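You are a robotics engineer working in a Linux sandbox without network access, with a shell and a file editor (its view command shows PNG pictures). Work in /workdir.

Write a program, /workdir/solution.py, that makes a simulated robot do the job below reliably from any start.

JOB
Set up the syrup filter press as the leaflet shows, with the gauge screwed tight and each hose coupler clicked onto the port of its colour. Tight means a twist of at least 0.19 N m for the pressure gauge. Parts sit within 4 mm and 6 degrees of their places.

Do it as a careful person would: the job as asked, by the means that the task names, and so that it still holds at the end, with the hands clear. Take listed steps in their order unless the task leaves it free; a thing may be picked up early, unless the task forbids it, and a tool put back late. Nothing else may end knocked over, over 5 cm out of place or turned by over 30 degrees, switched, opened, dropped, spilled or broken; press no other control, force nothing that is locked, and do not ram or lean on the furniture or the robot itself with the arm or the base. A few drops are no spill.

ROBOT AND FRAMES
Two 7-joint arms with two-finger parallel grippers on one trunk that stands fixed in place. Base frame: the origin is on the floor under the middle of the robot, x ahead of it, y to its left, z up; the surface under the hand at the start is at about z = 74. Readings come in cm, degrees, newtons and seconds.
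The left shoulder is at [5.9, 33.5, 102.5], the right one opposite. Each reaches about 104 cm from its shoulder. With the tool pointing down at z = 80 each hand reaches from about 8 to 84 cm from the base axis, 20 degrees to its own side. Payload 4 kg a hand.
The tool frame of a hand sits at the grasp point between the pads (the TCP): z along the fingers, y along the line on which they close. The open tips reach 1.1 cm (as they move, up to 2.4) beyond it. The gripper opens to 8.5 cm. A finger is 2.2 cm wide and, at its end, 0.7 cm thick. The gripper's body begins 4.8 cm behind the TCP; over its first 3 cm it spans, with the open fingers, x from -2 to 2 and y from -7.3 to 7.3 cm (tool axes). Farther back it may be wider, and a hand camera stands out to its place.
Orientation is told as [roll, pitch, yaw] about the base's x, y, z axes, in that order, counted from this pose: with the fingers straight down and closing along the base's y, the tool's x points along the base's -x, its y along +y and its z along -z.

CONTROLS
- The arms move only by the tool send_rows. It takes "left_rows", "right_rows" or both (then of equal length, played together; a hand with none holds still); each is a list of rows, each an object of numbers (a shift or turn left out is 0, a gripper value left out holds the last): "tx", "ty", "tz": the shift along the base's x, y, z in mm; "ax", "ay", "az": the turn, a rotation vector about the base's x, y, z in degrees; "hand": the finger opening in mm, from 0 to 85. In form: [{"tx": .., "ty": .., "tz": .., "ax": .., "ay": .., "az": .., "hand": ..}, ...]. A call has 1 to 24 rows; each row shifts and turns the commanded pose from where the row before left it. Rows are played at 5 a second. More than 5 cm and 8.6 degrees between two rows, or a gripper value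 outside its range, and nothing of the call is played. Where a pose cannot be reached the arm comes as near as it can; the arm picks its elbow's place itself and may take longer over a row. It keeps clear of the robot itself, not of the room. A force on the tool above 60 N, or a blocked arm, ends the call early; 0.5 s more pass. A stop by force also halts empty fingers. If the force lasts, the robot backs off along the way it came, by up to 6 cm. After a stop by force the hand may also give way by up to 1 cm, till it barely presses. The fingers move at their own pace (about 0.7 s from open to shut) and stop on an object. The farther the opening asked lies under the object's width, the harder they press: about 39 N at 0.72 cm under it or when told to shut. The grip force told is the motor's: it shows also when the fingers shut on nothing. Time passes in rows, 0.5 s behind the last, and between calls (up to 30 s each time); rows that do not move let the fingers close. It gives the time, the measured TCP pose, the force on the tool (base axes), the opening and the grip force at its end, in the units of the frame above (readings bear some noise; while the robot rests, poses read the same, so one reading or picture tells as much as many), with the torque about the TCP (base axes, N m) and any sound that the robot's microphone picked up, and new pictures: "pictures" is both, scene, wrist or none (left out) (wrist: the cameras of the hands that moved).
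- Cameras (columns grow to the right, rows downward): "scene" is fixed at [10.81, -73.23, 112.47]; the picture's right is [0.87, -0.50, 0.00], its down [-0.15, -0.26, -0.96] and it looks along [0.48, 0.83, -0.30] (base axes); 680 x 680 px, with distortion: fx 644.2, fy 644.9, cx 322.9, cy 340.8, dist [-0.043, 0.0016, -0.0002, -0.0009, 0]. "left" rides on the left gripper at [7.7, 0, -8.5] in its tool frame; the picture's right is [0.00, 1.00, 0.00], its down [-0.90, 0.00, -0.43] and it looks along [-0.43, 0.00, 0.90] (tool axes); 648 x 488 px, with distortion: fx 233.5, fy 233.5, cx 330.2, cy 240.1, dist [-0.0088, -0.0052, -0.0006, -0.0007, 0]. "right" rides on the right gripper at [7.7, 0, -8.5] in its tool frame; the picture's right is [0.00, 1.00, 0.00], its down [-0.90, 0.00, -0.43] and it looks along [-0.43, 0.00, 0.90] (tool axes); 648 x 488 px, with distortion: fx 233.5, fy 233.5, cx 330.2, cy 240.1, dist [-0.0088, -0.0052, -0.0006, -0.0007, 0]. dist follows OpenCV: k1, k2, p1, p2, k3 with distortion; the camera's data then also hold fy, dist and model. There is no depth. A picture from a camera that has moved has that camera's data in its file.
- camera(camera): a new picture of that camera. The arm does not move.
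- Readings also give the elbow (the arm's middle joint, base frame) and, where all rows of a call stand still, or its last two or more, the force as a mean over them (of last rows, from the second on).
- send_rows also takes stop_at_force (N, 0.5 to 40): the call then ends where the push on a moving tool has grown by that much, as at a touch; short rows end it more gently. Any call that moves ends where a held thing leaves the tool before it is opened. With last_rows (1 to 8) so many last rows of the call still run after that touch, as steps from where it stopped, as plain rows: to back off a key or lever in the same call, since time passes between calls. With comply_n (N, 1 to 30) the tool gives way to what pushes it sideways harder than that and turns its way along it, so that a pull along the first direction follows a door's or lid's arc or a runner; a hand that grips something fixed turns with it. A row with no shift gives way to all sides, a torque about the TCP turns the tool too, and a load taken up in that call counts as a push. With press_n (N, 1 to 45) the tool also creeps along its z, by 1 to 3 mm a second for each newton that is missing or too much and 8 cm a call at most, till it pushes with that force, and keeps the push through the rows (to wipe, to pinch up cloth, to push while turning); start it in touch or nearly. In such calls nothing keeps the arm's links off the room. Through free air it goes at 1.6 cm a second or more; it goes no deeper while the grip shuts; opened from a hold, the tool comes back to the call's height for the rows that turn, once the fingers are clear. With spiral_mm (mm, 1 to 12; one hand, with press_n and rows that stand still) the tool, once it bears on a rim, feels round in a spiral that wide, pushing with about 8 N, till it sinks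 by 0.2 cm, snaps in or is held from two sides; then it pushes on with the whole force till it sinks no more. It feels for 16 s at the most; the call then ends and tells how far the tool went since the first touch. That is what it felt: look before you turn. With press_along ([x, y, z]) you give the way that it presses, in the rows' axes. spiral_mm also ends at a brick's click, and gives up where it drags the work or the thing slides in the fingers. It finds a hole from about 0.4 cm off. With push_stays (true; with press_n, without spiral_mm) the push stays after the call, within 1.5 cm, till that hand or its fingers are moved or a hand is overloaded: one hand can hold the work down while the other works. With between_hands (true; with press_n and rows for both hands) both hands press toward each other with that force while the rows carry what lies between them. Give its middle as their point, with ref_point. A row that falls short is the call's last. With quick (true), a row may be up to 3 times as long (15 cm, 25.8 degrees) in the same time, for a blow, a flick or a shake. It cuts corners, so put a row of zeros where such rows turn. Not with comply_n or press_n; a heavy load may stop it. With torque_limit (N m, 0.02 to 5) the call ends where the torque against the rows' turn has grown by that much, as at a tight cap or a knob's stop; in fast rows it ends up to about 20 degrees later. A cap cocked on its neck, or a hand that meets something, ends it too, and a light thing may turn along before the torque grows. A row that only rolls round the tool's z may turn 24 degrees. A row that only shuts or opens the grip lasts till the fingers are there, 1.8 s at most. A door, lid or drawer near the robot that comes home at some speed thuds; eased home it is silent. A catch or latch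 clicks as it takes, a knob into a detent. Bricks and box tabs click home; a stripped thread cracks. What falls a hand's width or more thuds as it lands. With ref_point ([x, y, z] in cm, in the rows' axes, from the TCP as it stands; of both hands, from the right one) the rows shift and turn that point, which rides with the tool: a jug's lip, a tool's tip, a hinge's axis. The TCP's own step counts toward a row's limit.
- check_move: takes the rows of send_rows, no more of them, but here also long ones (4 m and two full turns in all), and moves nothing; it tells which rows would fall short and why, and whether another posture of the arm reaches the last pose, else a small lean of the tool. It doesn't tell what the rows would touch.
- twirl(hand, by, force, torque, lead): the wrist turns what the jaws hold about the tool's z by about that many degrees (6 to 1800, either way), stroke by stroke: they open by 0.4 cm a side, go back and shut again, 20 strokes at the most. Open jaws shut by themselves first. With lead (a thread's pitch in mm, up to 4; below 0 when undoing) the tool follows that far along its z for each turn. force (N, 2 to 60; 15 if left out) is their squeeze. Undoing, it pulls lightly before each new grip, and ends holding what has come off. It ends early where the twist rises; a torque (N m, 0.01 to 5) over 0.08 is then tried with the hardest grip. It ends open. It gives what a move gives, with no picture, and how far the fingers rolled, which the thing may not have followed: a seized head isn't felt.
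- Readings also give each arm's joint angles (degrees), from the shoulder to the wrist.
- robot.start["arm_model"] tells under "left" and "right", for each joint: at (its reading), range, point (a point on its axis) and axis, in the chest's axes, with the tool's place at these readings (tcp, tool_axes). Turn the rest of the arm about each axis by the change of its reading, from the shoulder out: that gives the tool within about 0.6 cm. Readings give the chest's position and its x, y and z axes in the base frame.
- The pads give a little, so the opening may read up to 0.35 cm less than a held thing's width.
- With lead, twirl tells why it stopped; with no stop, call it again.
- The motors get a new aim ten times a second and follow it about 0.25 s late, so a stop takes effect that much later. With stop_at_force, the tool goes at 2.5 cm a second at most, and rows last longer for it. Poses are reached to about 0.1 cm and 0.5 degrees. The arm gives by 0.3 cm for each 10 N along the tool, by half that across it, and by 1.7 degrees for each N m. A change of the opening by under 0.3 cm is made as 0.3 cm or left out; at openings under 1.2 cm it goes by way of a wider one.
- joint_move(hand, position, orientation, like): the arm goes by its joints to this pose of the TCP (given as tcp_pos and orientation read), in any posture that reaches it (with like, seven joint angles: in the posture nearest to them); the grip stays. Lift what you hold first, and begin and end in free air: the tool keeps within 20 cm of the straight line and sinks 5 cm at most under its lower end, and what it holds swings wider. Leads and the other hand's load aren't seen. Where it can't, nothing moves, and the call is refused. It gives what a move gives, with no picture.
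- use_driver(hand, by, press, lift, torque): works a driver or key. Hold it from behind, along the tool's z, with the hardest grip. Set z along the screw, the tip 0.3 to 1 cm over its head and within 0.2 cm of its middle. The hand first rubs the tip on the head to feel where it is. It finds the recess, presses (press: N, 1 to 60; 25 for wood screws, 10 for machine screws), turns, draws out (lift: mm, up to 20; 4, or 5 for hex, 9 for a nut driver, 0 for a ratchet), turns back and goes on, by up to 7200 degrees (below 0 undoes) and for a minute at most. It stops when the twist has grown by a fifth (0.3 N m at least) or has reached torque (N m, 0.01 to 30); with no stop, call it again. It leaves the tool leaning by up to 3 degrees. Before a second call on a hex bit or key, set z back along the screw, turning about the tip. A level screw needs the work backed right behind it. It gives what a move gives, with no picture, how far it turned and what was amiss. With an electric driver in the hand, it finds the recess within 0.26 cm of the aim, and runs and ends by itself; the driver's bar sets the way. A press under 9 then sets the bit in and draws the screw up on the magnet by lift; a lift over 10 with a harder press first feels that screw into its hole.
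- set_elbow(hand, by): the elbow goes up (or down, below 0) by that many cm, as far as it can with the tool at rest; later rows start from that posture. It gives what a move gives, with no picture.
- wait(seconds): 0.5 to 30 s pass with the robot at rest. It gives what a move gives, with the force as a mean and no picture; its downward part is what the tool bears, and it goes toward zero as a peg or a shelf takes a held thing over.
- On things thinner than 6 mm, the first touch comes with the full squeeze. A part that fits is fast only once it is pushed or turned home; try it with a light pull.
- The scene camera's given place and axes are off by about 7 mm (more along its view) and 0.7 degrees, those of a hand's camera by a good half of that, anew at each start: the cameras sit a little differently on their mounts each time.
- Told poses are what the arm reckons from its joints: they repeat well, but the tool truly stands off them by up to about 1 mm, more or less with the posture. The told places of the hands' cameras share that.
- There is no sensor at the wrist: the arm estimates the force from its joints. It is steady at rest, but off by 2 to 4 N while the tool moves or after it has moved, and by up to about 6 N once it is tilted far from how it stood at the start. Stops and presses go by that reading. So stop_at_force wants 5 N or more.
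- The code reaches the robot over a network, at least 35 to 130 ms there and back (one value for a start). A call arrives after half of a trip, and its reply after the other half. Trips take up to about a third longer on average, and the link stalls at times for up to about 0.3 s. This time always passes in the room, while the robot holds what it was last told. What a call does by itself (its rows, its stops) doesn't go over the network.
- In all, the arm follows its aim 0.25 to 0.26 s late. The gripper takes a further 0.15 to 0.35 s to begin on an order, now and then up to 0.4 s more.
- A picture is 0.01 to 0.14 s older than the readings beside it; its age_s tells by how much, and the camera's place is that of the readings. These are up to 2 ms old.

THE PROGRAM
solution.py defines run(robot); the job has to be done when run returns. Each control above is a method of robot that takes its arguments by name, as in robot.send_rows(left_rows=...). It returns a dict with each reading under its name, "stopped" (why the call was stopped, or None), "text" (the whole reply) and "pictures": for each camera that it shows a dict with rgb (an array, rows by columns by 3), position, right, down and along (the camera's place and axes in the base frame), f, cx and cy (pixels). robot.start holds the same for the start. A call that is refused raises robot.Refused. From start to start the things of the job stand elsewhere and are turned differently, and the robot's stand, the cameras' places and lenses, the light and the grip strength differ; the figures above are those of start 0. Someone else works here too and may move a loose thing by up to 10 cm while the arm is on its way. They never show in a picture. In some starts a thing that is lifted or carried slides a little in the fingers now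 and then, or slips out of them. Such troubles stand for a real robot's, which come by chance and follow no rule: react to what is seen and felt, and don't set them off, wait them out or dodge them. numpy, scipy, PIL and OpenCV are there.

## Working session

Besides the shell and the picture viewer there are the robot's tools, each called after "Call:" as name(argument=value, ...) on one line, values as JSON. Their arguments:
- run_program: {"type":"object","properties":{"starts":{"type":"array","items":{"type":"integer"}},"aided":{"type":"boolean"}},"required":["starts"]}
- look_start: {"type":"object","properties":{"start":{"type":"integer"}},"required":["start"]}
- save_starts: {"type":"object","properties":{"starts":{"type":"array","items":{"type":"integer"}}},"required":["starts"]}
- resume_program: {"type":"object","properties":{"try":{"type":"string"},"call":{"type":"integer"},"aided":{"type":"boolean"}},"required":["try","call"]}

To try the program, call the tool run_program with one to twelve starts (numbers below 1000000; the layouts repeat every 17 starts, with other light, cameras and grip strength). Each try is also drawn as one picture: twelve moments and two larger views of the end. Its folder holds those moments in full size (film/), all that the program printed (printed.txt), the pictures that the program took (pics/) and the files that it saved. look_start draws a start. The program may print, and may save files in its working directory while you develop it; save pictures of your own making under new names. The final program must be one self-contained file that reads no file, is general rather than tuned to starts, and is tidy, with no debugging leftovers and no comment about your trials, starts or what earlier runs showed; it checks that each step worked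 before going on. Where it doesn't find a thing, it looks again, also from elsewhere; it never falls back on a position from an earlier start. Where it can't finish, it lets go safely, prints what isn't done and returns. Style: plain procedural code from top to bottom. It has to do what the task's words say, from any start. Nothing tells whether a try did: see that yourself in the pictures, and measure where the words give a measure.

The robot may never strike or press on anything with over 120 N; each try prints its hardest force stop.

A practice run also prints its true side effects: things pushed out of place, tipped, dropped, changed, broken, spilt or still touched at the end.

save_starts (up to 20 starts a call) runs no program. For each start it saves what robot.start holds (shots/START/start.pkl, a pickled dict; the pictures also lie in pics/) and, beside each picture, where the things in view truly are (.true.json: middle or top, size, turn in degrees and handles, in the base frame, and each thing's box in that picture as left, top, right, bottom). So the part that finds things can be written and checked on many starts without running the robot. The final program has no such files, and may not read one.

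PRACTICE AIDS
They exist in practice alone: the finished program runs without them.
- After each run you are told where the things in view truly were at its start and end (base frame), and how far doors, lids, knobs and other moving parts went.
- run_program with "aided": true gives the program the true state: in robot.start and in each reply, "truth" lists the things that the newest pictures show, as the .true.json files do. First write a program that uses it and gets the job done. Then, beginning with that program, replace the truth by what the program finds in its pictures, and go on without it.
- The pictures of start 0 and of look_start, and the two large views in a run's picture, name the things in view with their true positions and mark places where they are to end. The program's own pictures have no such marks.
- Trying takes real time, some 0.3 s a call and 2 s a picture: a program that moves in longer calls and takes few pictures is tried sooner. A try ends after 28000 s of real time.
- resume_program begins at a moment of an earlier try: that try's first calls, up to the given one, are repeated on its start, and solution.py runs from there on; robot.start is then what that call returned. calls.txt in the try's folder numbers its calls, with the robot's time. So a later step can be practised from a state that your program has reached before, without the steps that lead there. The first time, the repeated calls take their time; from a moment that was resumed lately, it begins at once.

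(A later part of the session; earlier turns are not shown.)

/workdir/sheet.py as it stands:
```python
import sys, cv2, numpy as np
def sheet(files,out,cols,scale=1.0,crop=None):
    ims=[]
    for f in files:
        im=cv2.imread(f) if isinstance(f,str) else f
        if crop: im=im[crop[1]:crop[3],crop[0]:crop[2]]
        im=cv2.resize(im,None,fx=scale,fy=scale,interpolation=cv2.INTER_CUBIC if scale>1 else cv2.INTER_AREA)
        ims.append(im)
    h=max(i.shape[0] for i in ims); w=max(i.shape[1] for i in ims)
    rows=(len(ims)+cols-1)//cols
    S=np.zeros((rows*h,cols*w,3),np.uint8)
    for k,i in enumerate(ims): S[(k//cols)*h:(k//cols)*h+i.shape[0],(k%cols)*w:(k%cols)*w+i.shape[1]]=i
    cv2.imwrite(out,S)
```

```bash
cd /workdir && cat src/c_arm.py src/d_plan.py
```

```text
# ---------------------------------------------------------------- reach and clearance

UPPER_ARM, FOREARM, WRIST_TO_TCP = 42.1, 31.5, 31.0


def tool_pose(hand, reply=None):
    reply = reply or S.reply
    roll, pitch, yaw = reply[hand + "_orientation"]
    return frame(reply[hand + "_tcp_pos"], yaw, pitch, roll) @ FINGERS_DOWN


def posture(hand, tools):
    """Joint angles, elbow and wrist for tool poses, with the elbow up."""
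    along = tools[..., :3, 2]
    wrist = tools[..., :3, 3] - WRIST_TO_TCP * along
    line = wrist - S.shoulder[hand]
    stretch = norm(line, axis=-1)
    out = unit(line * [1, 1, 0])
    inner = (UPPER_ARM ** 2 + stretch ** 2 - FOREARM ** 2) / (2 * UPPER_ARM * stretch)
    slope = np.arccos(line[..., 2] / stretch) - np.arccos(np.clip(inner, -1, 1))
    upper = np.sin(slope)[..., None] * out + np.cos(slope)[..., None] * UP
    elbow = S.shoulder[hand] + UPPER_ARM * upper
    fore, hinge = unit(wrist - elbow), np.cross(UP, out)
    knuckle = unit(np.cross(fore, along))

    def angle(first, second, axis):
        return np.arctan2((np.cross(first, second) * axis).sum(-1), (first * second).sum(-1))

    joints = [-SIDE[hand] * np.arctan2(out[..., 1], out[..., 0]), slope, 0 * slope,
              angle(upper, fore, hinge), SIDE[hand] * angle(hinge, knuckle, fore),
              angle(fore, along, knuckle), SIDE[hand] * angle(knuckle, -tools[..., :3, 1], along)]
    return Record(joints=np.degrees(np.stack(joints, -1)), elbow=elbow, wrist=wrist, stretch=stretch)


def strain(hand, tools):
    """0 where the arm is at ease in a pose, 1 at the most that it is asked to do."""
    arm = posture(hand, tools)
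    q = np.moveaxis(arm.joints, -1, 0)
    limits = [(arm.stretch, 66, 72.2), (arm.stretch, 36, 28), (abs(q[0]), 75, 110),
              (abs(q[4]), 90, 135), (q[5], 35, 16), (q[5], 100, 111), (abs(q[6]), 125, 155),
              (norm((arm.wrist - S.shoulder[hand])[..., :2], axis=-1), 24, 17), (arm.wrist[..., 0], 20, 10)]
    return np.maximum(np.max([(value - easy) / (most - easy) for value, easy, most in limits], 0), 0)


def skin(shape, step):
    """Points all over the surface of some solids."""
    points = []
    for solid in shape:
        lines = [np.linspace(-1, 1, int(np.ceil(2 * half / step)) + 1) for half in solid[3:6]]
        grid = np.array(list(product(*lines)))
        grid = grid[abs(grid).max(1) == 1]
        if solid[6]:
            grid[:, :2] = unit(grid[:, :2]) * abs(grid[:, :2]).max(1, keepdims=True)
        points.append(solid[:3] + grid * solid[3:6])
    return np.vstack(points)


@lru_cache(None)
def hand_points(opening):
    """Points of the hand in the tool frame, and the room that each one needs."""
    groups = [(skin(finger_solids(opening), 1.1), 0.1), (skin(link_solids(opening), 1.9), 0.25),
              (skin(palm_solids(), 2.0), 0.7),
              (np.outer([-23, -25, -27], UP), 5.2), (np.outer([-29, -31], UP), 7.0)]
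    return (np.vstack([points for points, _ in groups]),
            np.concatenate([np.full(len(points), room) for points, room in groups]))


def surroundings(*left_out, added=()):
    table = Record(pose=frame((60, 0, S.table)), solids=np.array([box(70, 150, (-20, 0))]))
    return gather([*others(*left_out), *added, table])


def room_for(world, poses, points, room=0.0):
    """The least spare room of some points that ride along, at each pose."""
    placed = points @ poses[:, :3, :3].transpose(0, 2, 1) + poses[:, None, :3, 3]
    gaps = distance(world, placed.reshape(-1, 3), np.max(room) + 3.0)
    return (gaps.reshape(len(poses), -1) - room).min(1)


def clearance(hand, tools, opening, world):
    """The spare room of the hand and forearm at each tool pose."""
    tools = np.asarray(tools)
    points, room = hand_points(round(opening, 1))
    spare = [room_for(world, tools, points[part], room[part]) for part in (room < 1, room >= 1)]
    arm = posture(hand, tools)
    forearm = np.linspace(arm.wrist, arm.elbow, 8)
    spare.append(distance(world, forearm.reshape(-1, 3), 11.0).reshape(8, -1).min(0) - 8)
    return np.min(spare, 0)


def gap_to_other_arm(hand, tools):
    arm, other = posture(hand, tools), tool_pose(OTHER[hand])
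    joints = [other[:3, 3], backed(other, WRIST_TO_TCP)[:3, 3], np.array(S.reply[OTHER[hand] + "_elbow"]),
              S.shoulder[OTHER[hand]]]
    theirs = np.vstack([np.linspace(a, b, 8) for a, b in zip(joints, joints[1:])])
    mine = np.concatenate([np.linspace(tools[:, :3, 3], arm.wrist, 6), np.linspace(arm.wrist, arm.elbow, 5)])
    return norm(mine[:, :, None] - theirs, axis=-1).min((0, 2))


# ---------------------------------------------------------------- ways through free air

def to_numbers(pose):
    """A pose as its place, the tilt of its z from the vertical, and a turn about that z."""
    tilt = unit(np.cross(UP, pose[:3, 2])) * lean(pose)
    level = turned(pose, -tilt, pose[:3, 3])
    return np.r_[pose[:3, 3], tilt[:2], heading(level[:3, 0])]


def to_poses(numbers):
    tilt = Rotation.from_rotvec(np.c_[numbers[:, 3:5], np.zeros(len(numbers))], degrees=True)
    poses = np.tile(np.eye(4), (len(numbers), 1, 1))
    poses[:, :3, :3] = (tilt * Rotation.from_rotvec(np.outer(numbers[:, 5], UP), degrees=True)).as_matrix()
    poses[:, :3, 3] = numbers[:, :3]
    return poses


def row_counts(corners):
    legs = np.diff(corners, axis=0)
    return np.maximum(norm(legs[:, :3], axis=1) / 2.2, norm(legs[:, 3:], axis=1) / 7)


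def detours(start, goal, riders):
    """Ways from start to goal by two corners, shortest first.

    A rider is a frame fixed to the tool whose tilt and turn change evenly on the way.
    """
    ways = {}
    for index, rider in enumerate(riders):
        first, last = to_numbers(start @ rider), to_numbers(goal @ rider)
        turn = wrap(last[5] - first[5])
        top = max(first[2], last[2])
        heights = [0, top, top + 3] + [S.table + h for h in (22, 28, 34, 40) if S.table + h > top + 4]
        for whole, height, back_one, back_two, upright in product(
                (turn, turn - np.copysign(360, turn)), heights, (0, 6, 13, 22), (0, 6, 13, 22), (0, 1)):
            end = np.r_[last[:5], first[5] + whole]
            corners = np.array([first, first, end, end])
            corners[1:3, 2] = np.maximum(corners[1:3, 2], height)
            corners[1:3, 0] -= (back_one, back_two)
            corners[1:3, 3:5] *= 1 - upright
            length = row_counts(corners).sum() + 0.1 * (back_one + back_two)
            ways[index, corners.round().tobytes()] = (length, corners, rider)
    for _, corners, rider in sorted(ways.values(), key=lambda way: way[0]):
        legs = [np.linspace(a, b, int(np.ceil(count)) + 1)[1:]
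                for a, b, count in zip(corners, corners[1:], row_counts(corners))]
        yield to_poses(np.vstack([corners[:1], *legs])) @ inv(rider)


def routes(hand, start, goal, opening, load=None):
    """Yields tool paths within reach that keep the hand and its load clear of all things."""
    world, riders = surroundings(load), [FINGERS_DOWN]
    if load is not None:
        held = inv(start) @ load.pose
        cargo = apply(held, skin(load.solids, 1.2))
        if lean(load.pose) < 25 and lean(goal @ held) < 25:
            riders = [shifted(held, -held[:3, 3])]

    def spare(tools):
        room = np.minimum(clearance(hand, tools, opening, world), gap_to_other_arm(hand, tools) - 17)
        return room if load is None else np.minimum(room, room_for(world, tools, cargo, 0.3))

    ends = np.array([start, goal])
    room_at_ends, most = spare(ends) - 0.15, max(1.1, strain(hand, ends).max() + 0.05)
    for tools in detours(start, goal, riders):
        if strain(hand, tools).max() > most:
            continue
        if abs(np.diff(posture(hand, tools).joints, axis=0)).max(initial=0) > 30:
            continue
        away = norm(tools[:, None, :3, 3] - ends[:, :3, 3], axis=2)
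        needed = np.minimum((room_at_ends + 0.15 * away).min(1), 1.5)
        if all((spare(tools[part]) >= needed[part]).all() for part in (np.s_[::4], np.s_[:])):
            yield tools


# ---------------------------------------------------------------- moving

def call(name, **arguments):
    S.reply = getattr(S.robot, name)(**arguments)
    return S.reply


def opening_of(hand):
    return S.reply[hand + "_grip_width"]


def force_on(hand):
    return np.array(S.reply[hand + "_ft_force"])


def rows_through(start, poses, step=4.5, turn_step=8.0):
    rows = []
    for pose in poses:
        shift, turn = difference(start, pose)
        count = int(np.ceil(max(norm(shift) / step, norm(turn) / turn_step, 1)))
        values = np.r_[shift * 10, turn] / count
        rows += [dict(zip(("tx", "ty", "tz", "ax", "ay", "az"), values.tolist())) for _ in range(count)]
        start = pose
    return rows


def move(hand, poses, step=4.5, opening=None, **options):
    """Takes the tool through some poses; tells whether it got to the last one."""
    rows = rows_through(S.aim[hand], poses, step) + [{}]
    if opening is not None:
        rows[0]["hand"] = 10.0 * opening
    for part in np.array_split(rows, int(np.ceil(len(rows) / 24))):
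        if call("send_rows", **{hand + "_rows": list(part)}, **options)["stopped"]:
            break
    shift, turn = difference(poses[-1], tool_pose(hand))
    if S.reply["stopped"] or norm(shift) > 0.6 or norm(turn) > 3:
        S.aim[hand] = tool_pose(hand)
        return norm(shift) < 0.15 and norm(turn) < 1
    S.aim[hand] = poses[-1]
    return True


def set_fingers(hand, opening):
    call("send_rows", **{hand + "_rows": [{"hand": 10.0 * opening}, {}, {}]})


def falls_short(hand, tools):
    waypoints = tools[np.unique(np.linspace(0, len(tools) - 1, 24).round().astype(int))]
    answer = S.robot.check_move(**{hand + "_rows": rows_through(S.aim[hand], waypoints, 400, 180)})
    return "would fall short" in answer["text"]


def travel(hand, goal, opening=None, load=None):
    """Goes to a tool pose through free air; tells whether that worked."""
    start = tool_pose(hand)
    held = None if load is None else inv(start) @ load.pose
    widest = max(opening_of(hand), opening or 0)
    for _, tools in zip(range(4), routes(hand, start, goal, widest, load)):
        if falls_short(hand, tools):
            continue
        arrived = move(hand, tools, opening=opening)
        shift, turn = difference(S.aim[hand], tool_pose(hand))
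        S.aim[hand] = shifted(turned(S.aim[hand], 0.5 * turn, goal[:3, 3]), 0.7 * shift)
        if load is not None:
            load.pose = tool_pose(hand) @ held
        return arrived
    return False


def swing_to(hand, goal):
    """Goes by the joints into the elbow-up posture; for use high over the table."""
    angles = Rotation.from_matrix((goal @ FINGERS_DOWN)[:3, :3]).as_euler("xyz", degrees=True)
    try:
        call("joint_move", hand=hand, position=goal[:3, 3].tolist(), orientation=angles.tolist(),
             like=posture(hand, goal).joints.tolist())
    except S.robot.Refused as e:
        print(e)  # DEV
        return False
    S.aim[hand] = tool_pose(hand)
    return True


def look(hand):
    return make_view(hand, {**S.reply, "pictures": S.robot.camera(camera=hand)["pictures"]})


# ---------------------------------------------------------------- choosing a grip

APPROACH, LIFT, OPEN_BY = 5.0, 6.0, 1.2


def side_grips(yaw, width, half, heights, floors, overhangs, most_tilt, breadth=None):
    """Grips across a width; the more of the gripped face lies under the pads, the less they cost.

    The face reaches half to either side and over some heights. The pads end at a floor
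    height and overhang the edge of the face that is farther from the hand.
    """
    breadth = breadth or half
    face = np.array(list(product(np.linspace(-breadth, breadth, 15), [0], np.linspace(*heights, 25))))
    for tilt, floor, overhang in product(span(most_tilt, 10), floors, overhangs):
        sine, cosine = np.sin(np.radians(tilt)), np.cos(np.radians(tilt))
        for side in {np.sign(tilt) or 1, np.sign(tilt) or -1}:
            tips = frame((side * (1.1 * abs(cosine) - half - overhang), 0, floor + 1.1 * abs(sine)), 0, tilt)
            x, _, z = apply(inv(tips), face).T
            covered = (abs(x) < 1.1) & (z > 0) & (z < 3.7)
            area = covered.mean() * 2 * breadth * np.ptp(heights)
            if area > 0.9:
                cost = 1.2 / area + 0.3 * abs(x[covered].mean()) + yaw / 225 + ((tilt - 10) / 130) ** 2
                tool = backed(frame(yaw=yaw) @ tips @ FINGERS_DOWN, tip_reach(width))
                yield Record(tool=tool, width=width, cost=cost)


def end_grips():
    """Grips on a coupler from end to end, for one that lies along a wall."""
    for flip, depth, aside in product((0, 180), (0.8, 0.45), (-0.45, 0, 0.45)):
        tips = frame((-depth, aside, COUPLER_LENGTH / 2), pitch=90) @ frame(yaw=90 + flip)
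        tool = backed(tips @ FINGERS_DOWN, tip_reach(COUPLER_LENGTH))
        yield Record(tool=tool, width=COUPLER_LENGTH, cost=2.4 - 0.5 * depth + 0.3 * abs(aside))


@lru_cache(None)
def grips_on(kind):
    """The tool poses, in a part's frame, by which it can be held."""
    if kind in THICK:
        floors = (EAR_TOP + 0.3, TALL["frame"] + 0.25, TALL["waffle"] + 0.25)
        common = (EAR_TOP, TALL[kind]), floors, (-0.25, 0.25, 0.75, 1.25, 1.75), 90
        return [*side_grips(0, TAB_WIDTH, THICK[kind] / 2, *common),
                *side_grips(90, THICK[kind], TAB_WIDTH / 2, *common)]
    if kind in COUPLERS:
        return [*side_grips(0, 2 * COUPLER_RADIUS, COUPLER_RADIUS, (0, 2.42), (0.3,), (-0.25, -0.8), 140, 0.5),
                *end_grips()]
    return list(side_grips(0, 4.15, 0.85, (1.3, 3.07), (0.5, 1.0), (0.25, 0.5, 0.8), 70, 0.5))


def symmetries(kind):
    return np.array([frame(yaw=yaw) for yaw in range(0, 360, 180 if kind in THICK else 15)])


def effort(hand, tools, slack=0.0):
    """The cost of the hardest among some tool poses (last axis); infinite out of reach."""
    most = strain(hand, tools).max(-1)
    return np.where(most <= 1 + slack / 2, 0.7 * most ** 2, np.inf)


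def with_retreat(tools):
    """Adds the poses by which the open hand leaves the last of some tool poses."""
    last = tools[..., -1:, :, :]
    return np.concatenate([tools, backed(last, APPROACH / 2), backed(last, APPROACH)], -3)


def unobstructed(hand, options, costs, width, world, slack=0.0):
    """Which rows of tool poses are within reach and touch nothing."""
    left = np.flatnonzero(np.isfinite(costs))
    for keys, opening in ((np.s_[-3:-2], width), (np.s_[-3:], width + OPEN_BY), (np.s_[:-3], width)):
        if len(left):
            spare = clearance(hand, options[left, keys].reshape(-1, 4, 4), opening, world)
            left = left[spare.reshape(len(left), -1).min(1) >= -slack]
    return left


def plans(part, goals):
    """Yields ways to take a part and set it at one of the goals, the cheapest first."""
    world, turns, grips = surroundings(part), symmetries(part.kind), grips_on(part.kind)
    tools = np.array([grip.tool for grip in grips])[:, None, None]
    taking = np.array([shifted(part.pose, LIFT * UP), part.pose])
    keys = [with_retreat(way @ turns[:, None] @ tools) for way in [taking] + [goal.way for goal in goals]]
    efforts = {hand: [effort(hand, options) for options in keys] for hand in HANDS}
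    queue = [(grip.cost + goal.cost + efforts[hand][0][g].min() + efforts[hand][n][g].min(), hand, g, n, ())
             for hand, (g, grip), (n, goal) in product(HANDS, enumerate(grips), enumerate(goals, 1))]
    heapify(queue)
    while queue and np.isfinite(queue[0][0]):
        cost, hand, g, n, checked = heappop(queue)
        grip, goal = grips[g], goals[n - 1]
        if checked:
            yield Record(hand=hand, grip=grip, turn=turns[checked[0]], goal=goal,
                         goal_turn=turns[checked[1]], cost=cost)
            continue
        firsts = unobstructed(hand, keys[0][g], efforts[hand][0][g], grip.width, world)
        lasts = unobstructed(hand, keys[n][g], efforts[hand][n][g], grip.width, goal.world) if len(firsts) else []
        if len(lasts):
            swing = (posture(hand, keys[0][g][firsts, 0]).joints[:, None]
                     - posture(hand, keys[n][g][lasts, 0]).joints)
            total = efforts[hand][0][g][firsts, None] + efforts[hand][n][g][lasts] + norm(swing, axis=2) / 1000
            first, last = np.unravel_index(total.argmin(), total.shape)
            heappush(queue, (grip.cost + goal.cost + total.min(), hand, g, n, (firsts[first], lasts[last])))


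def deliveries(hand, part, goals):
    """Yields goals for a held part, each with the tool poses that take it there."""
    now = tool_pose(hand)
    for slack in (0.1, 0.25, 0.45):
        found = []
        for goal in goals:
            keys = with_retreat(goal.way @ symmetries(part.kind)[:, None] @ inv(part.pose) @ now)
            swing = norm(posture(hand, keys[:, 0]).joints - posture(hand, now).joints, axis=1)
            costs = goal.cost + effort(hand, keys, slack) + np.sqrt(swing) / 25
            found += [(costs[n], goal, keys[n, :-2])
                      for n in unobstructed(hand, keys, costs, opening_of(hand), goal.world, slack)]
        for _, goal, tools in sorted(found, key=lambda one: one[0])[:2]:
            yield goal, tools


def on_stand(x, y, z, yaw=0.0):
    return S.stand.pose @ frame((x, y, z), yaw)


def in_stand(part):
    return inv(S.stand.pose) @ part.pose


def stack_end():
    """Where the plates that hang in the stand end, along its x."""
    return max([HEAD_FACE] + [apply(in_stand(plate), (0, 0, EAR_LOW))[0] + THICK[plate.kind] / 2
                              for plate in S.stack])


def pushed_stack(face):
    """The plates in the stand as they will be when pushed as far as a face."""
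    pushed = []
    for plate in S.stack[::-1]:
        excess = max(apply(in_stand(plate), (0, 0, EAR_LOW))[0] + THICK[plate.kind] / 2 - face, 0)
        pushed.insert(0, thing(plate.kind, shifted(plate.pose, -excess * S.stand.pose[:3, 0])))
        face -= THICK[plate.kind]
    return pushed


def plate_goal(part, gap):
    """Down behind the stack and along the rails: home, or with a gap that the next plate closes."""
    half, seat, index = THICK[part.kind] / 2, RAIL_TOP - EAR_LOW, len(S.stack)
    end = (stack_end() + gap if gap else HEAD_FACE + sum(THICK[kind] + 0.01 for kind in STACK[:index])) + half
    entry = end if gap else min(stack_end() + half + 0.7, (stack_end() + TAIL_FACE) / 2)
    top = seat + max([EAR_TOP] + [TALL[plate.kind] for plate in S.stack]) + 0.8
    way = [on_stand(x, 0, z) for x, z in ((entry, top), (entry, seat + 0.25), (end, seat + 0.25), (end, seat))]
    fits = not gap or (index < len(STACK) - 2 and end + half + THICK[STACK[index + 1]] + 0.5 < TAIL_FACE)
    return Record(way=np.array(way), gap=gap, cost=(0.4 + 0.1 * gap) * bool(gap) if fits else np.inf,
                  world=surroundings(part, *S.stack, added=pushed_stack(end - half)))


def port_pose(kind, height):
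    return on_stand(PORT_X, PORT_Y if COLOUR[kind] == "green" else -PORT_Y, height)


def goals_for(part):
    if part.kind in THICK:
        return [plate_goal(part, gap) for gap in (0, 2.2, 4.0)]
    if part.kind in COUPLERS:
        way = [port_pose(part.kind, PORT_TOP + 2), port_pose(part.kind, PORT_SEAT)]
    else:
        way = [on_stand(PORT_X, 0, z, yaw) for z, yaw in
               ((PIPE_TOP + 2, 0), (PIPE_SEAT, -30), (PIPE_SEAT, 30), (PIPE_SEAT, 0))]
    return [Record(way=np.array(way), cost=0, world=surroundings(part))]
```

```bash
cd /workdir && cat src/e_steps.py src/f_steps.py src/y_dev.py devtail.py build.sh tmp/main.py tmp/exp.py mkstate.py
```

```text
# ---------------------------------------------------------------- looking round

SURVEY_HEIGHT = 39.0


def begin(robot):
    vars(S).clear()
    S.robot, S.reply, S.things, S.stack, S.table = robot, robot.start, [], [], TABLE_HEIGHT
    chest = frame(robot.start["chest position"])
    chest[:3, :3] = np.transpose(robot.start["chest axes"])
    S.shoulder = {hand: apply(chest, (6.0, 33.3 * SIDE[hand], 0)) for hand in HANDS}
    S.aim = {hand: tool_pose(hand) for hand in HANDS}
    S.mount = {hand: np.eye(4) for hand in HANDS}
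    S.parking, S.fitted = {}, []


def travel_to_any(hand, tools, costs, opening=None):
    """Goes to the cheapest of some tool poses that is free and can be reached."""
    swing = norm(posture(hand, tools).joints - posture(hand, S.aim[hand]).joints, axis=1)
    costs = costs + effort(hand, tools[:, None]) + swing / 600
    order = [n for n in np.argsort(costs) if np.isfinite(costs[n])]
    world = surroundings()
    free = (n for n in order if clearance(hand, tools[n:n + 1], 8.5, world)[0] > 2.5)
    return any(travel(hand, tools[n], opening) for _, n in zip(range(3), free))


@lru_cache(None)
def attitudes():
    """Tool poses at the origin in many orientations, and the tilt of each."""
    choices = [(0, 0)] + list(product((15, 30, 45, 60), range(0, 360, 30)))
    tools = [frame(yaw=toward, pitch=tilt) @ frame(yaw=turn - toward) @ FINGERS_DOWN
             for tilt, toward in choices for turn in range(0, 360, 30)]
    return np.array(tools), np.repeat([tilt for tilt, _ in choices], 12)


def park(hand):
    """Takes a hand up and out to its own side."""
    if hand in S.parking and norm(S.aim[hand][:3, 3] - S.parking[hand]) < 1:
        return True
    tools, tilts = attitudes()
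    places = [(32, S.stand.pose[1, 3] + SIDE[hand] * aside, S.table + 36) for aside in (44, 36, 28)]
    costs = np.concatenate([tilts / 60 + 0.4 * n for n in range(len(places))])
    if not travel_to_any(hand, np.vstack([shifted(tools, place) for place in places]), costs):
        return False
    S.parking[hand] = S.aim[hand][:3, 3]
    return True


def view_of(hand, target, reach, turn=None):
    """A picture of a place from about some distance, or None; turn is the yaw wished for the hand."""
    tools, tilts = attitudes()
    tools = shifted(tools, target - tools[:, :3, :3] @ (3 - 0.1 * reach, 0, reach))
    world = surroundings()
    costs = tilts / 80 + [2.0 * hidden(world, apply(tool, (7.7, 0, -8.5)), target[None])[0] for tool in tools]
    if turn is not None:
        costs += abs(wrap(heading(tools[:, :3, 1].T) - 90 - turn)) / 60
    park(OTHER[hand])
    return look(hand) if travel_to_any(hand, tools, costs, 8.5) else None


def survey():
    """Finds the stand, the holders with their plates and the leaflet, and calibrates the cameras."""
    views = [make_view(hand, S.reply) for hand in HANDS]
    middle = np.mean([S.aim[hand][1, 3] for hand in HANDS]) + 7
    for hand in HANDS:
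        rise = max(0, S.table + SURVEY_HEIGHT - S.aim[hand][2, 3])
        move(hand, [shifted(S.aim[hand], (-2, 0, rise))])
        swing_to(hand, frame((44, middle + 24 * SIDE[hand], S.table + SURVEY_HEIGHT), 180, 22) @ FINGERS_DOWN)
    views += [look(hand) for hand in HANDS]
    for kind in ("stand", *RACKS):
        S.things.append(detect(kind, views))
    S.stand, *racks = S.things
    refine([S.stand, *racks], views, (0.7, 0.7, 0, 0, 0, 3), (14, 8, 5, 3, 2, 1.5), calibrate=HANDS)
    report('first', S.things, views)  # DEV
    leaflet = detect("leaflet", views)
    S.things += [leaflet, thing("plinth", frame((*leaflet.pose[:2, 3], S.table), heading(leaflet.pose[:3, 0])))]
    for hand, rack in zip(HANDS[::-1], sorted(racks, key=lambda rack: rack.pose[1, 3])):
        views += filter(None, [view_of(hand, rack.pose[:3, 3] + 16 * UP, 9, -90 * SIDE[hand])])
    refine([S.stand, *racks], views, (0.7, 0.7, 0, 0, 0, 3), (8, 5, 3, 2, 1.5, 1.5), calibrate=HANDS)
    report('second', S.things[:4], views)  # DEV
    S.things = others(*racks)
    for rack in racks:
        S.things.append(thing(rack.kind.replace("rack", "holder"), rack.pose))
        S.things += [thing(kind, rack.pose @ frame(slot)) for kind, slot in zip(RACKS[rack.kind], slots(rack.kind))]


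# ---------------------------------------------------------------- close looks

SURE = 0.2


def track(part, view):
    """Fits a resting part to a close view; tells whether it is about where it was expected."""
    pivot = part.pose[:3, 3]
    yaws = span(12 if part.kind in COUPLERS else 3, 3)
    best_pose(part, [view], [turned(part.pose, yaw * UP, pivot) for yaw in yaws], level_shifts(0.7, 0.1), 1.0)
    refine([part], [view], (0.3, 0.3, 0, 0, 0, 3), (3, 2, 1.5))
    report('track', [part], [view])  # DEV
    return likeness(part, [view])[0] > SURE


def track_stand(view):
    """Fits the stand to a view, and takes along what is on it."""
    before = S.stand.pose
    refine([S.stand], [view], (0.15, 0.15, 0, 0, 0, 0.7), (5, 3, 2, 1.5))
    for part in S.stack + S.fitted:
        part.pose = S.stand.pose @ inv(before) @ part.pose
    report('stand', [S.stand], [view])  # DEV


def track_held(hand, part, view):
    """Finds how a part sits between the pads: as it was taken, unless it has clearly slid."""
    pads = tool_pose(hand) @ frame((0, 0, 1.2))
    was = part.pose  # DEV
    poses = [turned(part.pose, angle * pads[:3, 1], pads[:3, 3]) for angle in span(18, 2)]
    refine([part], [view], (0.1, 0.1, 0.1, 0.7, 1.5, 0.7), (4, 3, 2), pads)
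    as_taken, score = part.pose, likeness(part, [view])[0]
    best_pose(part, [view], poses, level_shifts(1.0, 0.1)[:, [0, 2, 1]] @ pads[:3, :3].T, 1.0)
    refine([part], [view], (0.5, 0.1, 0.5, 0.7, 4, 0.7), (4, 3, 2, 2), pads)
    print('held scores', score.round(2), likeness(part, [view])[0].round(2), *[pads[:3, :3].T @ v for v in difference(was, part.pose)])  # DEV
    if likeness(part, [view])[0] < 1.08 * score:
        part.pose = as_taken
    print('held moved', *[pads[:3, :3].T @ v for v in difference(was, part.pose)])  # DEV
    report('held', [part], [view])  # DEV


# ---------------------------------------------------------------- taking and bringing

def holding(hand):
    return opening_of(hand) > 0.6 and S.reply[hand + "_grip_force"] > 8


def carry(hand, part, tools, step=0.6, **options):
    held = inv(tool_pose(hand)) @ part.pose
    arrived = move(hand, tools, step, **options)
    part.pose = tool_pose(hand) @ held
    return arrived


def let_go(hand):
    set_fingers(hand, min(opening_of(hand) + OPEN_BY - 0.2, 8.5))
    move(hand, [backed(S.aim[hand], APPROACH)], 1.0)


def pick_up(part, goals):
    """Takes a part by a grip that suits the goals and lifts it; returns the hand, or None."""
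    for _, plan in zip(range(5), plans(part, goals)):
        hand, grip = plan.hand, plan.turn @ plan.grip.tool
        print('PLAN', part.kind, describe(plan))  # DEV
        park(OTHER[hand])
        if travel(hand, backed(part.pose @ grip, APPROACH), plan.grip.width + OPEN_BY):
            break
    else:
        return None
    if not track(part, look(hand)):
        return None
    tool = part.pose @ grip
    if not move(hand, [backed(tool, APPROACH - 1), tool], 0.5, stop_at_force=10):
        move(hand, [backed(tool, APPROACH)], 1.0)
        return None
    set_fingers(hand, 0)
    if abs(opening_of(hand) - plan.grip.width) > 0.45:
        set_fingers(hand, plan.grip.width + OPEN_BY)
        move(hand, [backed(tool, APPROACH)], 1.0)
        return None
    carry(hand, part, [shifted(tool, LIFT * UP)], 1.0)
    return hand if holding(hand) else None


def bring_over(hand, part, make_goals):
    """Carries a part over its goal and lines it up by sight; returns the goal and the tool's way in."""
    for attempt in range(5):
        for goal, tools in deliveries(hand, part, make_goals(part)):
            shift, turn = difference(tool_pose(hand), tools[0])
            if attempt and norm(shift) < 0.8 and norm(turn) < 4:
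                return goal, tools
            if travel(hand, tools[0], load=part) or not holding(hand):
                break
        else:
            break
        if not holding(hand):
            break
        view = look(hand)
        track_held(hand, part, view)
        track_stand(view)
    return None, None


# ---------------------------------------------------------------- plates

def hang_plate(part):
    hand = pick_up(part, goals_for(part))
    if not hand:
        return False
    goal, tools = bring_over(hand, part, goals_for)
    if not goal:
        return False
    carry(hand, part, tools[:2], stop_at_force=8) and carry(hand, part, tools[2:], 0.3, stop_at_force=8)
    let_go(hand)
    view = look(hand)
    track_stand(view)
    S.stack.append(part)
    refine([part], [view], (0.3, 0.3, 0.3, 2, 2, 2), (4, 3, 2, 1.5), part.pose @ frame((0, 0, EAR_LOW)))
    report('placed', S.stack, [view])  # DEV
    return True
TRUTH = []
_NAMES = {'frame': 'filter frame', 'waffle': 'waffle plate', 'end plate': 'end plate', 'wedge': 'closing wedge', 'gauge': 'pressure gauge', 'red coupler': 'hose coupler', 'green coupler': 'hose coupler', 'stand': 'filter press stand', 'frame rack': 'slotted holder', 'waffle rack': 'slotted holder'}
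def report(what, items, views):
    for item in items:
        h = TALL.get(item.kind) or {'gauge': 3.07, 'stand': 27.0}.get(item.kind, 5 if 'rack' in item.kind else 4.58)
        c = apply(item.pose, (0, 0, h / 2))
        ts = [t for t in TRUTH if t['name'] == _NAMES.get(item.kind)]
        t = min(ts, key=lambda t: norm(c - t['centre'])) if ts else None
        rel = to_numbers(in_stand(item) @ frame((0, 0, EAR_LOW if item.kind in THICK else 0))) if what == 'placed' else np.r_[c, to_numbers(item.pose)[3:]]
        if what != 'placed' or item is items[-1]:
            print(what, item.kind, rel, 'like', likeness(item, views)[0].round(2), *(['err', (c - t['centre']).round(2), 'true yaw', t['yaw'], 'tilt', t['tilt']] if t else []))
    if len(views) > 3: print('   mounts', *[np.r_[difference(np.eye(4), S.mount[h])] for h in HANDS])
def describe(p):
    g=p.grip.tool; T=abs(g[0,1])>0.5
    tilt=np.degrees(np.arctan2(-g[1 if T else 0,2],-g[2,2]))
    return f"{p.hand[0]}{'T' if T else 'W'}{tilt:.0f}{'g%.0f'%p.goal.gap if getattr(p.goal,'gap',0) else ''}:{p.cost:.1f}"


# ---- development wrapper
import pickle as _pk, time as _tm
_run = run
class _Spy:
    def __init__(s, r): s.r = r; s.start = r.start; s.Refused = r.Refused; s.n = 0; s.f = open('log.pkl', 'wb'); s.t0 = _tm.process_time(); s.save('start', {}, r.start)
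    def save(s, name, k, r):
        r = dict(r)
        if r.get('truth') and r.get('pictures'): TRUTH[:] = r['truth']['things'] if isinstance(r['truth'], dict) and 'things' in r['truth'] else r['truth']
        if r.get('pictures'): r['pictures'] = {c: {**p, 'rgb': cv2.imencode('.jpg', np.asarray(p['rgb'])[:, :, ::-1], [1, 96, cv2.IMWRITE_JPEG_SAMPLING_FACTOR, 0x111111])[1]} for c, p in r['pictures'].items()}
        st = dict(things=[(t.kind, t.pose.copy()) for t in getattr(S, 'things', [])], mount=dict(getattr(S, 'mount', {})), table=getattr(S, 'table', 74))
        _pk.dump((s.n, name, k, r, st), s.f); s.f.flush()
    def __getattr__(s, name):
        def f(**k):
            s.n += 1
            r = getattr(s.r, name)(**k); s.save(name, k, r)
            h = k.get('hand') or ('left' if 'left_rows' in k else 'right' if 'right_rows' in k else None)
            extra = [l[:230] for l in r['text'].split('\n') if not l.startswith(('left_', 'right_', 'chest', 'clock')) and 'joints allow' not in l]
            if name == 'check_move':
                if 'short' in r['text']: print(f'   #{s.n} check', extra)
            elif h: print(f'   #{s.n}', r['clock'], name[:5], h[0], {a: b for a, b in k.items() if not a.endswith('rows') and a not in ('hand', 'position', 'orientation', 'like', 'press_along')} or '', r[h + '_tcp_pos'], r[h + '_orientation'], 'F', r[h + '_ft_force'], 'T', r[h + '_wrist_torque'], 'w', r[h + '_grip_width'], 'q', [round(x) for x in r[h + '_joint angles']], *extra)
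            else: print(f'   #{s.n}', name, *k.values(), *[e for e in extra if 'sound' in e or 'heard' in e])
            return r
        return f
def run(robot):
    np.set_printoptions(precision=2, suppress=True, linewidth=200)
    spy = _Spy(robot); w = _tm.time()
    _run(spy)
    print('cpu', round(_tm.process_time() - spy.t0), 'wall', round(_tm.time() - w)); print(' ' * 2500)
#!/bin/bash
cd /workdir; cat src/*.py $@ devtail.py > solution.py; python -m py_compile solution.py
def run(robot):
    begin(robot)
    survey()
    for kind in STACK:
        part = min([t for t in others(*S.stack) if t.kind == kind], key=lambda t: norm(t.pose[:3, 3] - S.stand.pose[:3, 3]))
        if not hang_plate(part):
            print('FAILED', kind); return
    for hand in HANDS: park(hand)
def g(hand, what):
    look(hand); print(what, [(t['centre'], t['yaw'], t['tilt'], t['foot_top_z']) for t in TRUTH if 'gauge' in t['name'] or 'stand' in t['name']])
def run(robot):
    resume(robot)
    S.things.append(thing('gauge', frame((39.99, 14.17, 74))))
    part = S.things[-1]
    hand = pick_up(part, goals_for(part))
    goal, tools = bring_over(hand, part, goals_for)
    axis = on_stand(PORT_X, 0, 0)[:3, 3]
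    carry(hand, part, [tools[0]] + [turned(tools[0], a * UP, axis) for a in (7.5, 15, 22.5, 30)])
    carry(hand, part, [turned(tools[-1], 30 * UP, axis)], 0.12, stop_at_force=6)
    g(hand, 'touch')
    top = S.aim[hand]
    for n in range(30):
        a = shifted(top, -min(0.7, n * 0.2 / 6) * UP)
        way = [shifted(turned(a, -t * UP, axis), -t / 360 * 0.2 * UP) for t in np.linspace(0, 60, 13)]
        if n:
            set_fingers(hand, 5.2); move(hand, way[::-2]); set_fingers(hand, 0)
        opts = dict(press_n=6, press_along=[0, 0, -1]) if n == 0 else {}
        move(hand, way[1:], torque_limit=0.4, **opts)
        if n == 0: S.aim[hand] = tool_pose(hand)
        stop = S.reply['stopped']
        if n < 3 or stop: g(hand, f'stroke {n}')
        if stop and n > 15: break
    for lim in (0.3, 0.3, 0.3, 0.3, 0.3):
        move(hand, [turned(S.aim[hand], -t * UP, axis) for t in np.linspace(1, 15, 15)], torque_limit=lim)
        call('wait', seconds=1); print(S.reply[hand + '_wrist_torque']); g(hand, 'more')
    let_go(hand)
    g(hand, 'end')
import sys; from off import *
L=load(sys.argv[1]); st=L[int(sys.argv[2])][4]
print(f'''
def resume(robot):
    begin(robot)
    S.things = [thing(k, np.array(p)) for k, p in {[(k,p.round(5).tolist()) for k,p in st['things']]}]
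    S.mount = {{h: np.array(m) for h, m in {[(h,m.round(6).tolist()) for h,m in st['mount'].items()]}}}
    S.stand = S.things[0]
    inside = lambda t: (abs(in_stand(t)[:2, 3]) < (12, 7)).all()
    S.stack = sorted([t for t in S.things if t.kind in THICK and inside(t) and t.pose[2, 3] < 77], key=lambda t: in_stand(t)[0, 3])
    S.fitted = [t for t in S.things if t.kind in COUPLERS and inside(t) and t.pose[2, 3] < 86]
''')
```

```bash
cd /workdir && cat off.py truthlib.py t_plan.py t_nook.py; ls; ls runs* 2>/dev/null | head -30
```

```text
"""offline helpers: load the sources, logs; draw"""
import glob, pickle, time, sys, os
src=''.join(open(f).read() for f in sorted(glob.glob('/workdir/src/*.py')))
open('/workdir/tmp/_all.py','w').write(src)
exec(compile(src,'/workdir/tmp/_all.py','exec'),globals())
np.set_printoptions(precision=2,suppress=True,linewidth=200)
from sheet import sheet
import truthlib
def load(d):
    out=[]
    if not os.path.exists(d+'/log.pkl'): d=glob.glob(f'/workdir/runs/{d}')[0]
    with open(d+'/log.pkl','rb') as f:
        while True:
            try: e=pickle.load(f)
            except Exception: break
            r=e[3]
            for c,p in (r.get('pictures') or {}).items(): p['rgb']=cv2.imdecode(p['rgb'],1)[:,:,::-1]
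            out.append(e)
    return out
class Fake:
    Refused=Exception
    def __init__(s,start): s.start=start
def draw(view,items=None,scale=2,crop=None):
    im=cv2.resize(view.rgb.astype(np.uint8)[:,:,::-1],None,fx=scale,fy=scale,interpolation=cv2.INTER_CUBIC).copy()
    items=S.things if items is None else items
    for it in items:
        world=gather(others(it)+[it,view.gripper])
        try: _,at,_=seen_edges(view,it,world,sample_step(it)/1.5)
        except ValueError: continue
        for u,v in (at+0.5)*scale-0.5: cv2.circle(im,(int(round(u*8)),int(round(v*8))),5,(255,0,255),-1,cv2.LINE_AA,3)
    if crop is not None:
        c=(pixels(projection(view),np.array([crop[0]]))[0]*scale).astype(int); h=crop[1]
        im=cv2.copyMakeBorder(im,h,h,h,h,0); c=np.clip(c,0,[im.shape[1]-2*h,im.shape[0]-2*h]); im=im[c[1]:c[1]+2*h,c[0]:c[0]+2*h]
    return im
def truth_world(s):
    """fills S.things from the saved truth of a layout"""
    begin(Fake(pickle.load(open(f'/workdir/shots/{s%17}/start.pkl','rb'))))
    T=truthlib.things(s); nc=0
    st=[t for t in T if 'stand' in t['name']][0]
    S.stand=thing('stand',frame((*st['centre'][:2],74),st['yaw'])); S.things.append(S.stand)
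    lf=[t for t in T if 'leaflet' in t['name']] or [dict(centre=[st['centre'][0]+25.5,st['centre'][1]],yaw=-90)]
    base=frame((*lf[0]['centre'][:2],74),lf[0]['yaw']+90)@frame((-9.63,0,0))
    S.things+=[thing('plinth',base),thing('leaflet',base@LEAFLET_ON_PLINTH)]
    for t in T:
        c=t['centre']
        if t['name'] in ('end plate','closing wedge'):
            rack='frame rack' if t['name']=='end plate' else 'waffle rack'; P=frame((*c[:2],74),t['yaw'])@frame((10 if rack=='frame rack' else -7.5,0,0))
            S.things.append(thing(rack.replace('rack','holder'),P))
            S.things+=[thing(k,P@frame(sl)) for sl,k in zip(slots(rack),RACKS[rack])]
        if 'gauge' in t['name']: S.things.append(thing('gauge',frame((*c[:2],74))))
        if 'coupler' in t['name']:
            S.things.append(thing(COUPLERS[nc],frame((*c[:2],75.14),t['yaw'])@frame((-2.3,0,0),0,90))); nc+=1
def restore(st):
    S.things=[thing(k,p.copy()) for k,p in st['things']]; S.mount=dict(st['mount'])
    if S.things: S.stand=S.things[0]
def views_of(L):
    """(index in log, view) for each camera call"""
    out=[]; last=L[0][3]
    for i,(n,name,k,r,st) in enumerate(L):
        if name=='camera': out.append((i,make_view(k['camera'],{**last,'pictures':r['pictures']})))
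        elif 'left_tcp_pos' in r: last=r
    return out
def show(d,which,cols=3,scale=1,over=True):
    L=load(d); begin(Fake(L[0][3])); V=dict(views_of(L)); ims=[]
    for i in which:
        restore(L[min(i+1,len(L)-1)][4]); ims.append(draw(V[i],None if over else [],scale=scale))
    sheet(ims,'/workdir/tmp/s.png',cols)
def zoom(d,which,kind,cols=3,scale=4,half=220,over=True):
    L=load(d); begin(Fake(L[0][3])); V=dict(views_of(L)); ims=[]
    for i in which:
        restore(L[min(i+1,len(L)-1)][4]); v=V[i]
        it=min([t for t in S.things if t.kind==kind],key=lambda t:norm(t.pose[:3,3]-v.gripper.pose[:3,3]))
        ims.append(draw(v,None if over else [],scale=scale,crop=(apply(it.pose,(0,0,8 if kind in THICK else 2)),half)))
    sheet(ims,'/workdir/tmp/s.png',cols)
import json,glob,pickle,os,numpy as np
def things(s):
    T={}
    for d in glob.glob('/workdir/shots/*'):
        if int(d.split('/')[-1])%17==s%17:
            for f in glob.glob(d+'/pics/*.true.json'):
                for t in json.load(open(f))['things']: T[(t['name'],tuple(t['centre']))]=t
    for d in glob.glob('/workdir/runs/*/log.pkl'):
        if int(d.split('/')[-2].split('start')[1])%17==s%17:
            f=open(d,'rb')
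            try:
                for i in range(7):
                    r=pickle.load(f)[3]
                    if i==0 and r['clock']>0: break
                    for t in r.get('truth') or []: T[(t['name'],tuple(t['centre']))]=t
            except Exception: pass
    out=[]
    for t in T.values():
        if not any(o['name']==t['name'] and np.linalg.norm(np.subtract(o['centre'],t['centre']))<1 for o in out): out.append(t)
    return out
from off import *
def desc(p):
    g=p.grip.tool; T=abs(g[0,1])>0.5
    tilt=np.degrees(np.arctan2(-g[1 if T else 0,2],-g[2,2]))
    return f"{p.hand[0]}{'T' if T else 'W'}{tilt:.0f}{'g%.0f'%p.goal.gap if getattr(p.goal,'gap',0) else ''}:{p.cost:.1f}"
for s in map(int,sys.argv[1:]):
    truth_world(s); out=[]; t0=time.time()
    for k in STACK:
        part=min([t for t in others(*S.stack) if t.kind==k],key=lambda t:norm(t.pose[:3,3]-S.stand.pose[:3,3]))
        p=next(plans(part,goals_for(part)),None)
        g=p.goal if p else goals_for(part)[0]
        part.pose=g.way[-1]
        for a,b in zip(S.stack,pushed_stack(in_stand(part)[0,3]-THICK[k]/2)): a.pose=b.pose
        S.stack.append(part); out.append(desc(p) if p else 'NONE')
    out.append('|')
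    for part in [t for t in S.things if t.kind in COUPLERS]:
        for part.kind in COUPLERS:
            p=next(plans(part,goals_for(part)),None); out.append(desc(p) if p else 'NONE')
    out.append('|')
    for part in [t for t in S.things if t.kind=='gauge']:
        p=next(plans(part,goals_for(part)),None); out.append(desc(p) if p else 'NONE')
    print(s,*out,round(time.time()-t0),flush=True)
from off import *
rng=np.random.default_rng(0); ims=[]
for s in (5,6,11,12,16):
    truth_world(s)
    x=HEAD_FACE
    for k in STACK:
        part=[t for t in others(*S.stack) if t.kind==k][0]; part.pose=on_stand(x+THICK[k]/2,0,2); x+=THICK[k]; S.stack.append(part)
    part=max([t for t in S.things if t.kind in COUPLERS],key=lambda t:t.pose[0,3]); world=surroundings(part)
    print(s,'gaps',{t.kind:round(float(distance(gather([t]),apply(part.pose,skin(part.solids,.5)),20.).min()),1) for t in S.things if t.kind in('plinth','stand','waffle holder')})
    def tools(v,mode,flip):
        # roll about axis, tilt, skew, depth, along
        out=[]
        for roll,tilt,skew,depth,along in v:
            z={'body':1.2,'barb':3.7,'end':2.3}[mode]
            if mode=='end': t=frame(yaw=roll+180)@frame((0,along,z),pitch=90+tilt/4)@frame((0,0,-depth),yaw=90+flip+skew/2)
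            else: t=frame(yaw=roll+180)@frame((0,0,z+along),pitch=90)@frame(yaw=skew)@frame(pitch=tilt)@frame((0,0,-depth),yaw=flip)
            out.append(backed(part.pose@t@FINGERS_DOWN,tip_reach(W[mode])))
        return np.array(out)
    W={'body':2.28,'barb':1.15,'end':4.6}
    for mode in W:
      for sk in (0,25):
        lo=np.array([-50,-60,-sk,0.3,-0.6]); hi=np.array([50,60,sk,0.9,0.6]); best=(-9,)
        for hand in HANDS:
          for flip in (0,180):
            v=rng.uniform(lo,hi,(200,5))
            for it in range(5):
                T=tools(v,mode,flip); op=W[mode]+0.8+(0.5 if sk else 0)
                c=np.minimum(clearance(hand,T,op,world),(1-strain(hand,T))*2); o=np.argsort(-c)[:12]
                if c[o[0]]>best[0]: best=(round(c[o[0]],2),hand,flip,v[o[0]].round(1))
                v=np.clip(v[rng.choice(o,80)]+rng.normal(size=(80,5))*(hi-lo)*0.12/(it+1),lo,hi)
        print('   ',mode,sk,*best)
    c=apply(part.pose,(0,0,2.3))
    X,Y=np.meshgrid(c[0]+np.arange(12,-22,-0.1),c[1]+np.arange(19,-19,-0.1),indexing='ij'); im=np.full((*X.shape,3),255,np.uint8)
    for z,c in ((75.1,180),(78,140),(81,110),(84.5,60),(87,20)):
        im[(distance(gather(S.things),np.c_[X.ravel(),Y.ravel(),np.full(X.size,z)])<0).reshape(X.shape)]=c
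    cv2.putText(im,str(s),(5,25),0,1,(0,0,255),2); im[-1]=0; im[:,-1]=0; ims.append(im)
sheet(ims,'tmp/s.png',5)
__pycache__
build.sh
devlib.py
devtail.py
geo.py
m1.py
m2.py
m3.py
meas.py
mkstate.py
off.py
pics
runs
sheet.py
shots
solution.py
src
start0
t_detect.py
t_nook.py
t_pick.py
t_plan.py
tmp
truthlib.py
002_start0
003_start0
004_start0
006_start1
006_start16
006_start4
007_start0
007_start4
008_start0
009_start0
010_start0
```

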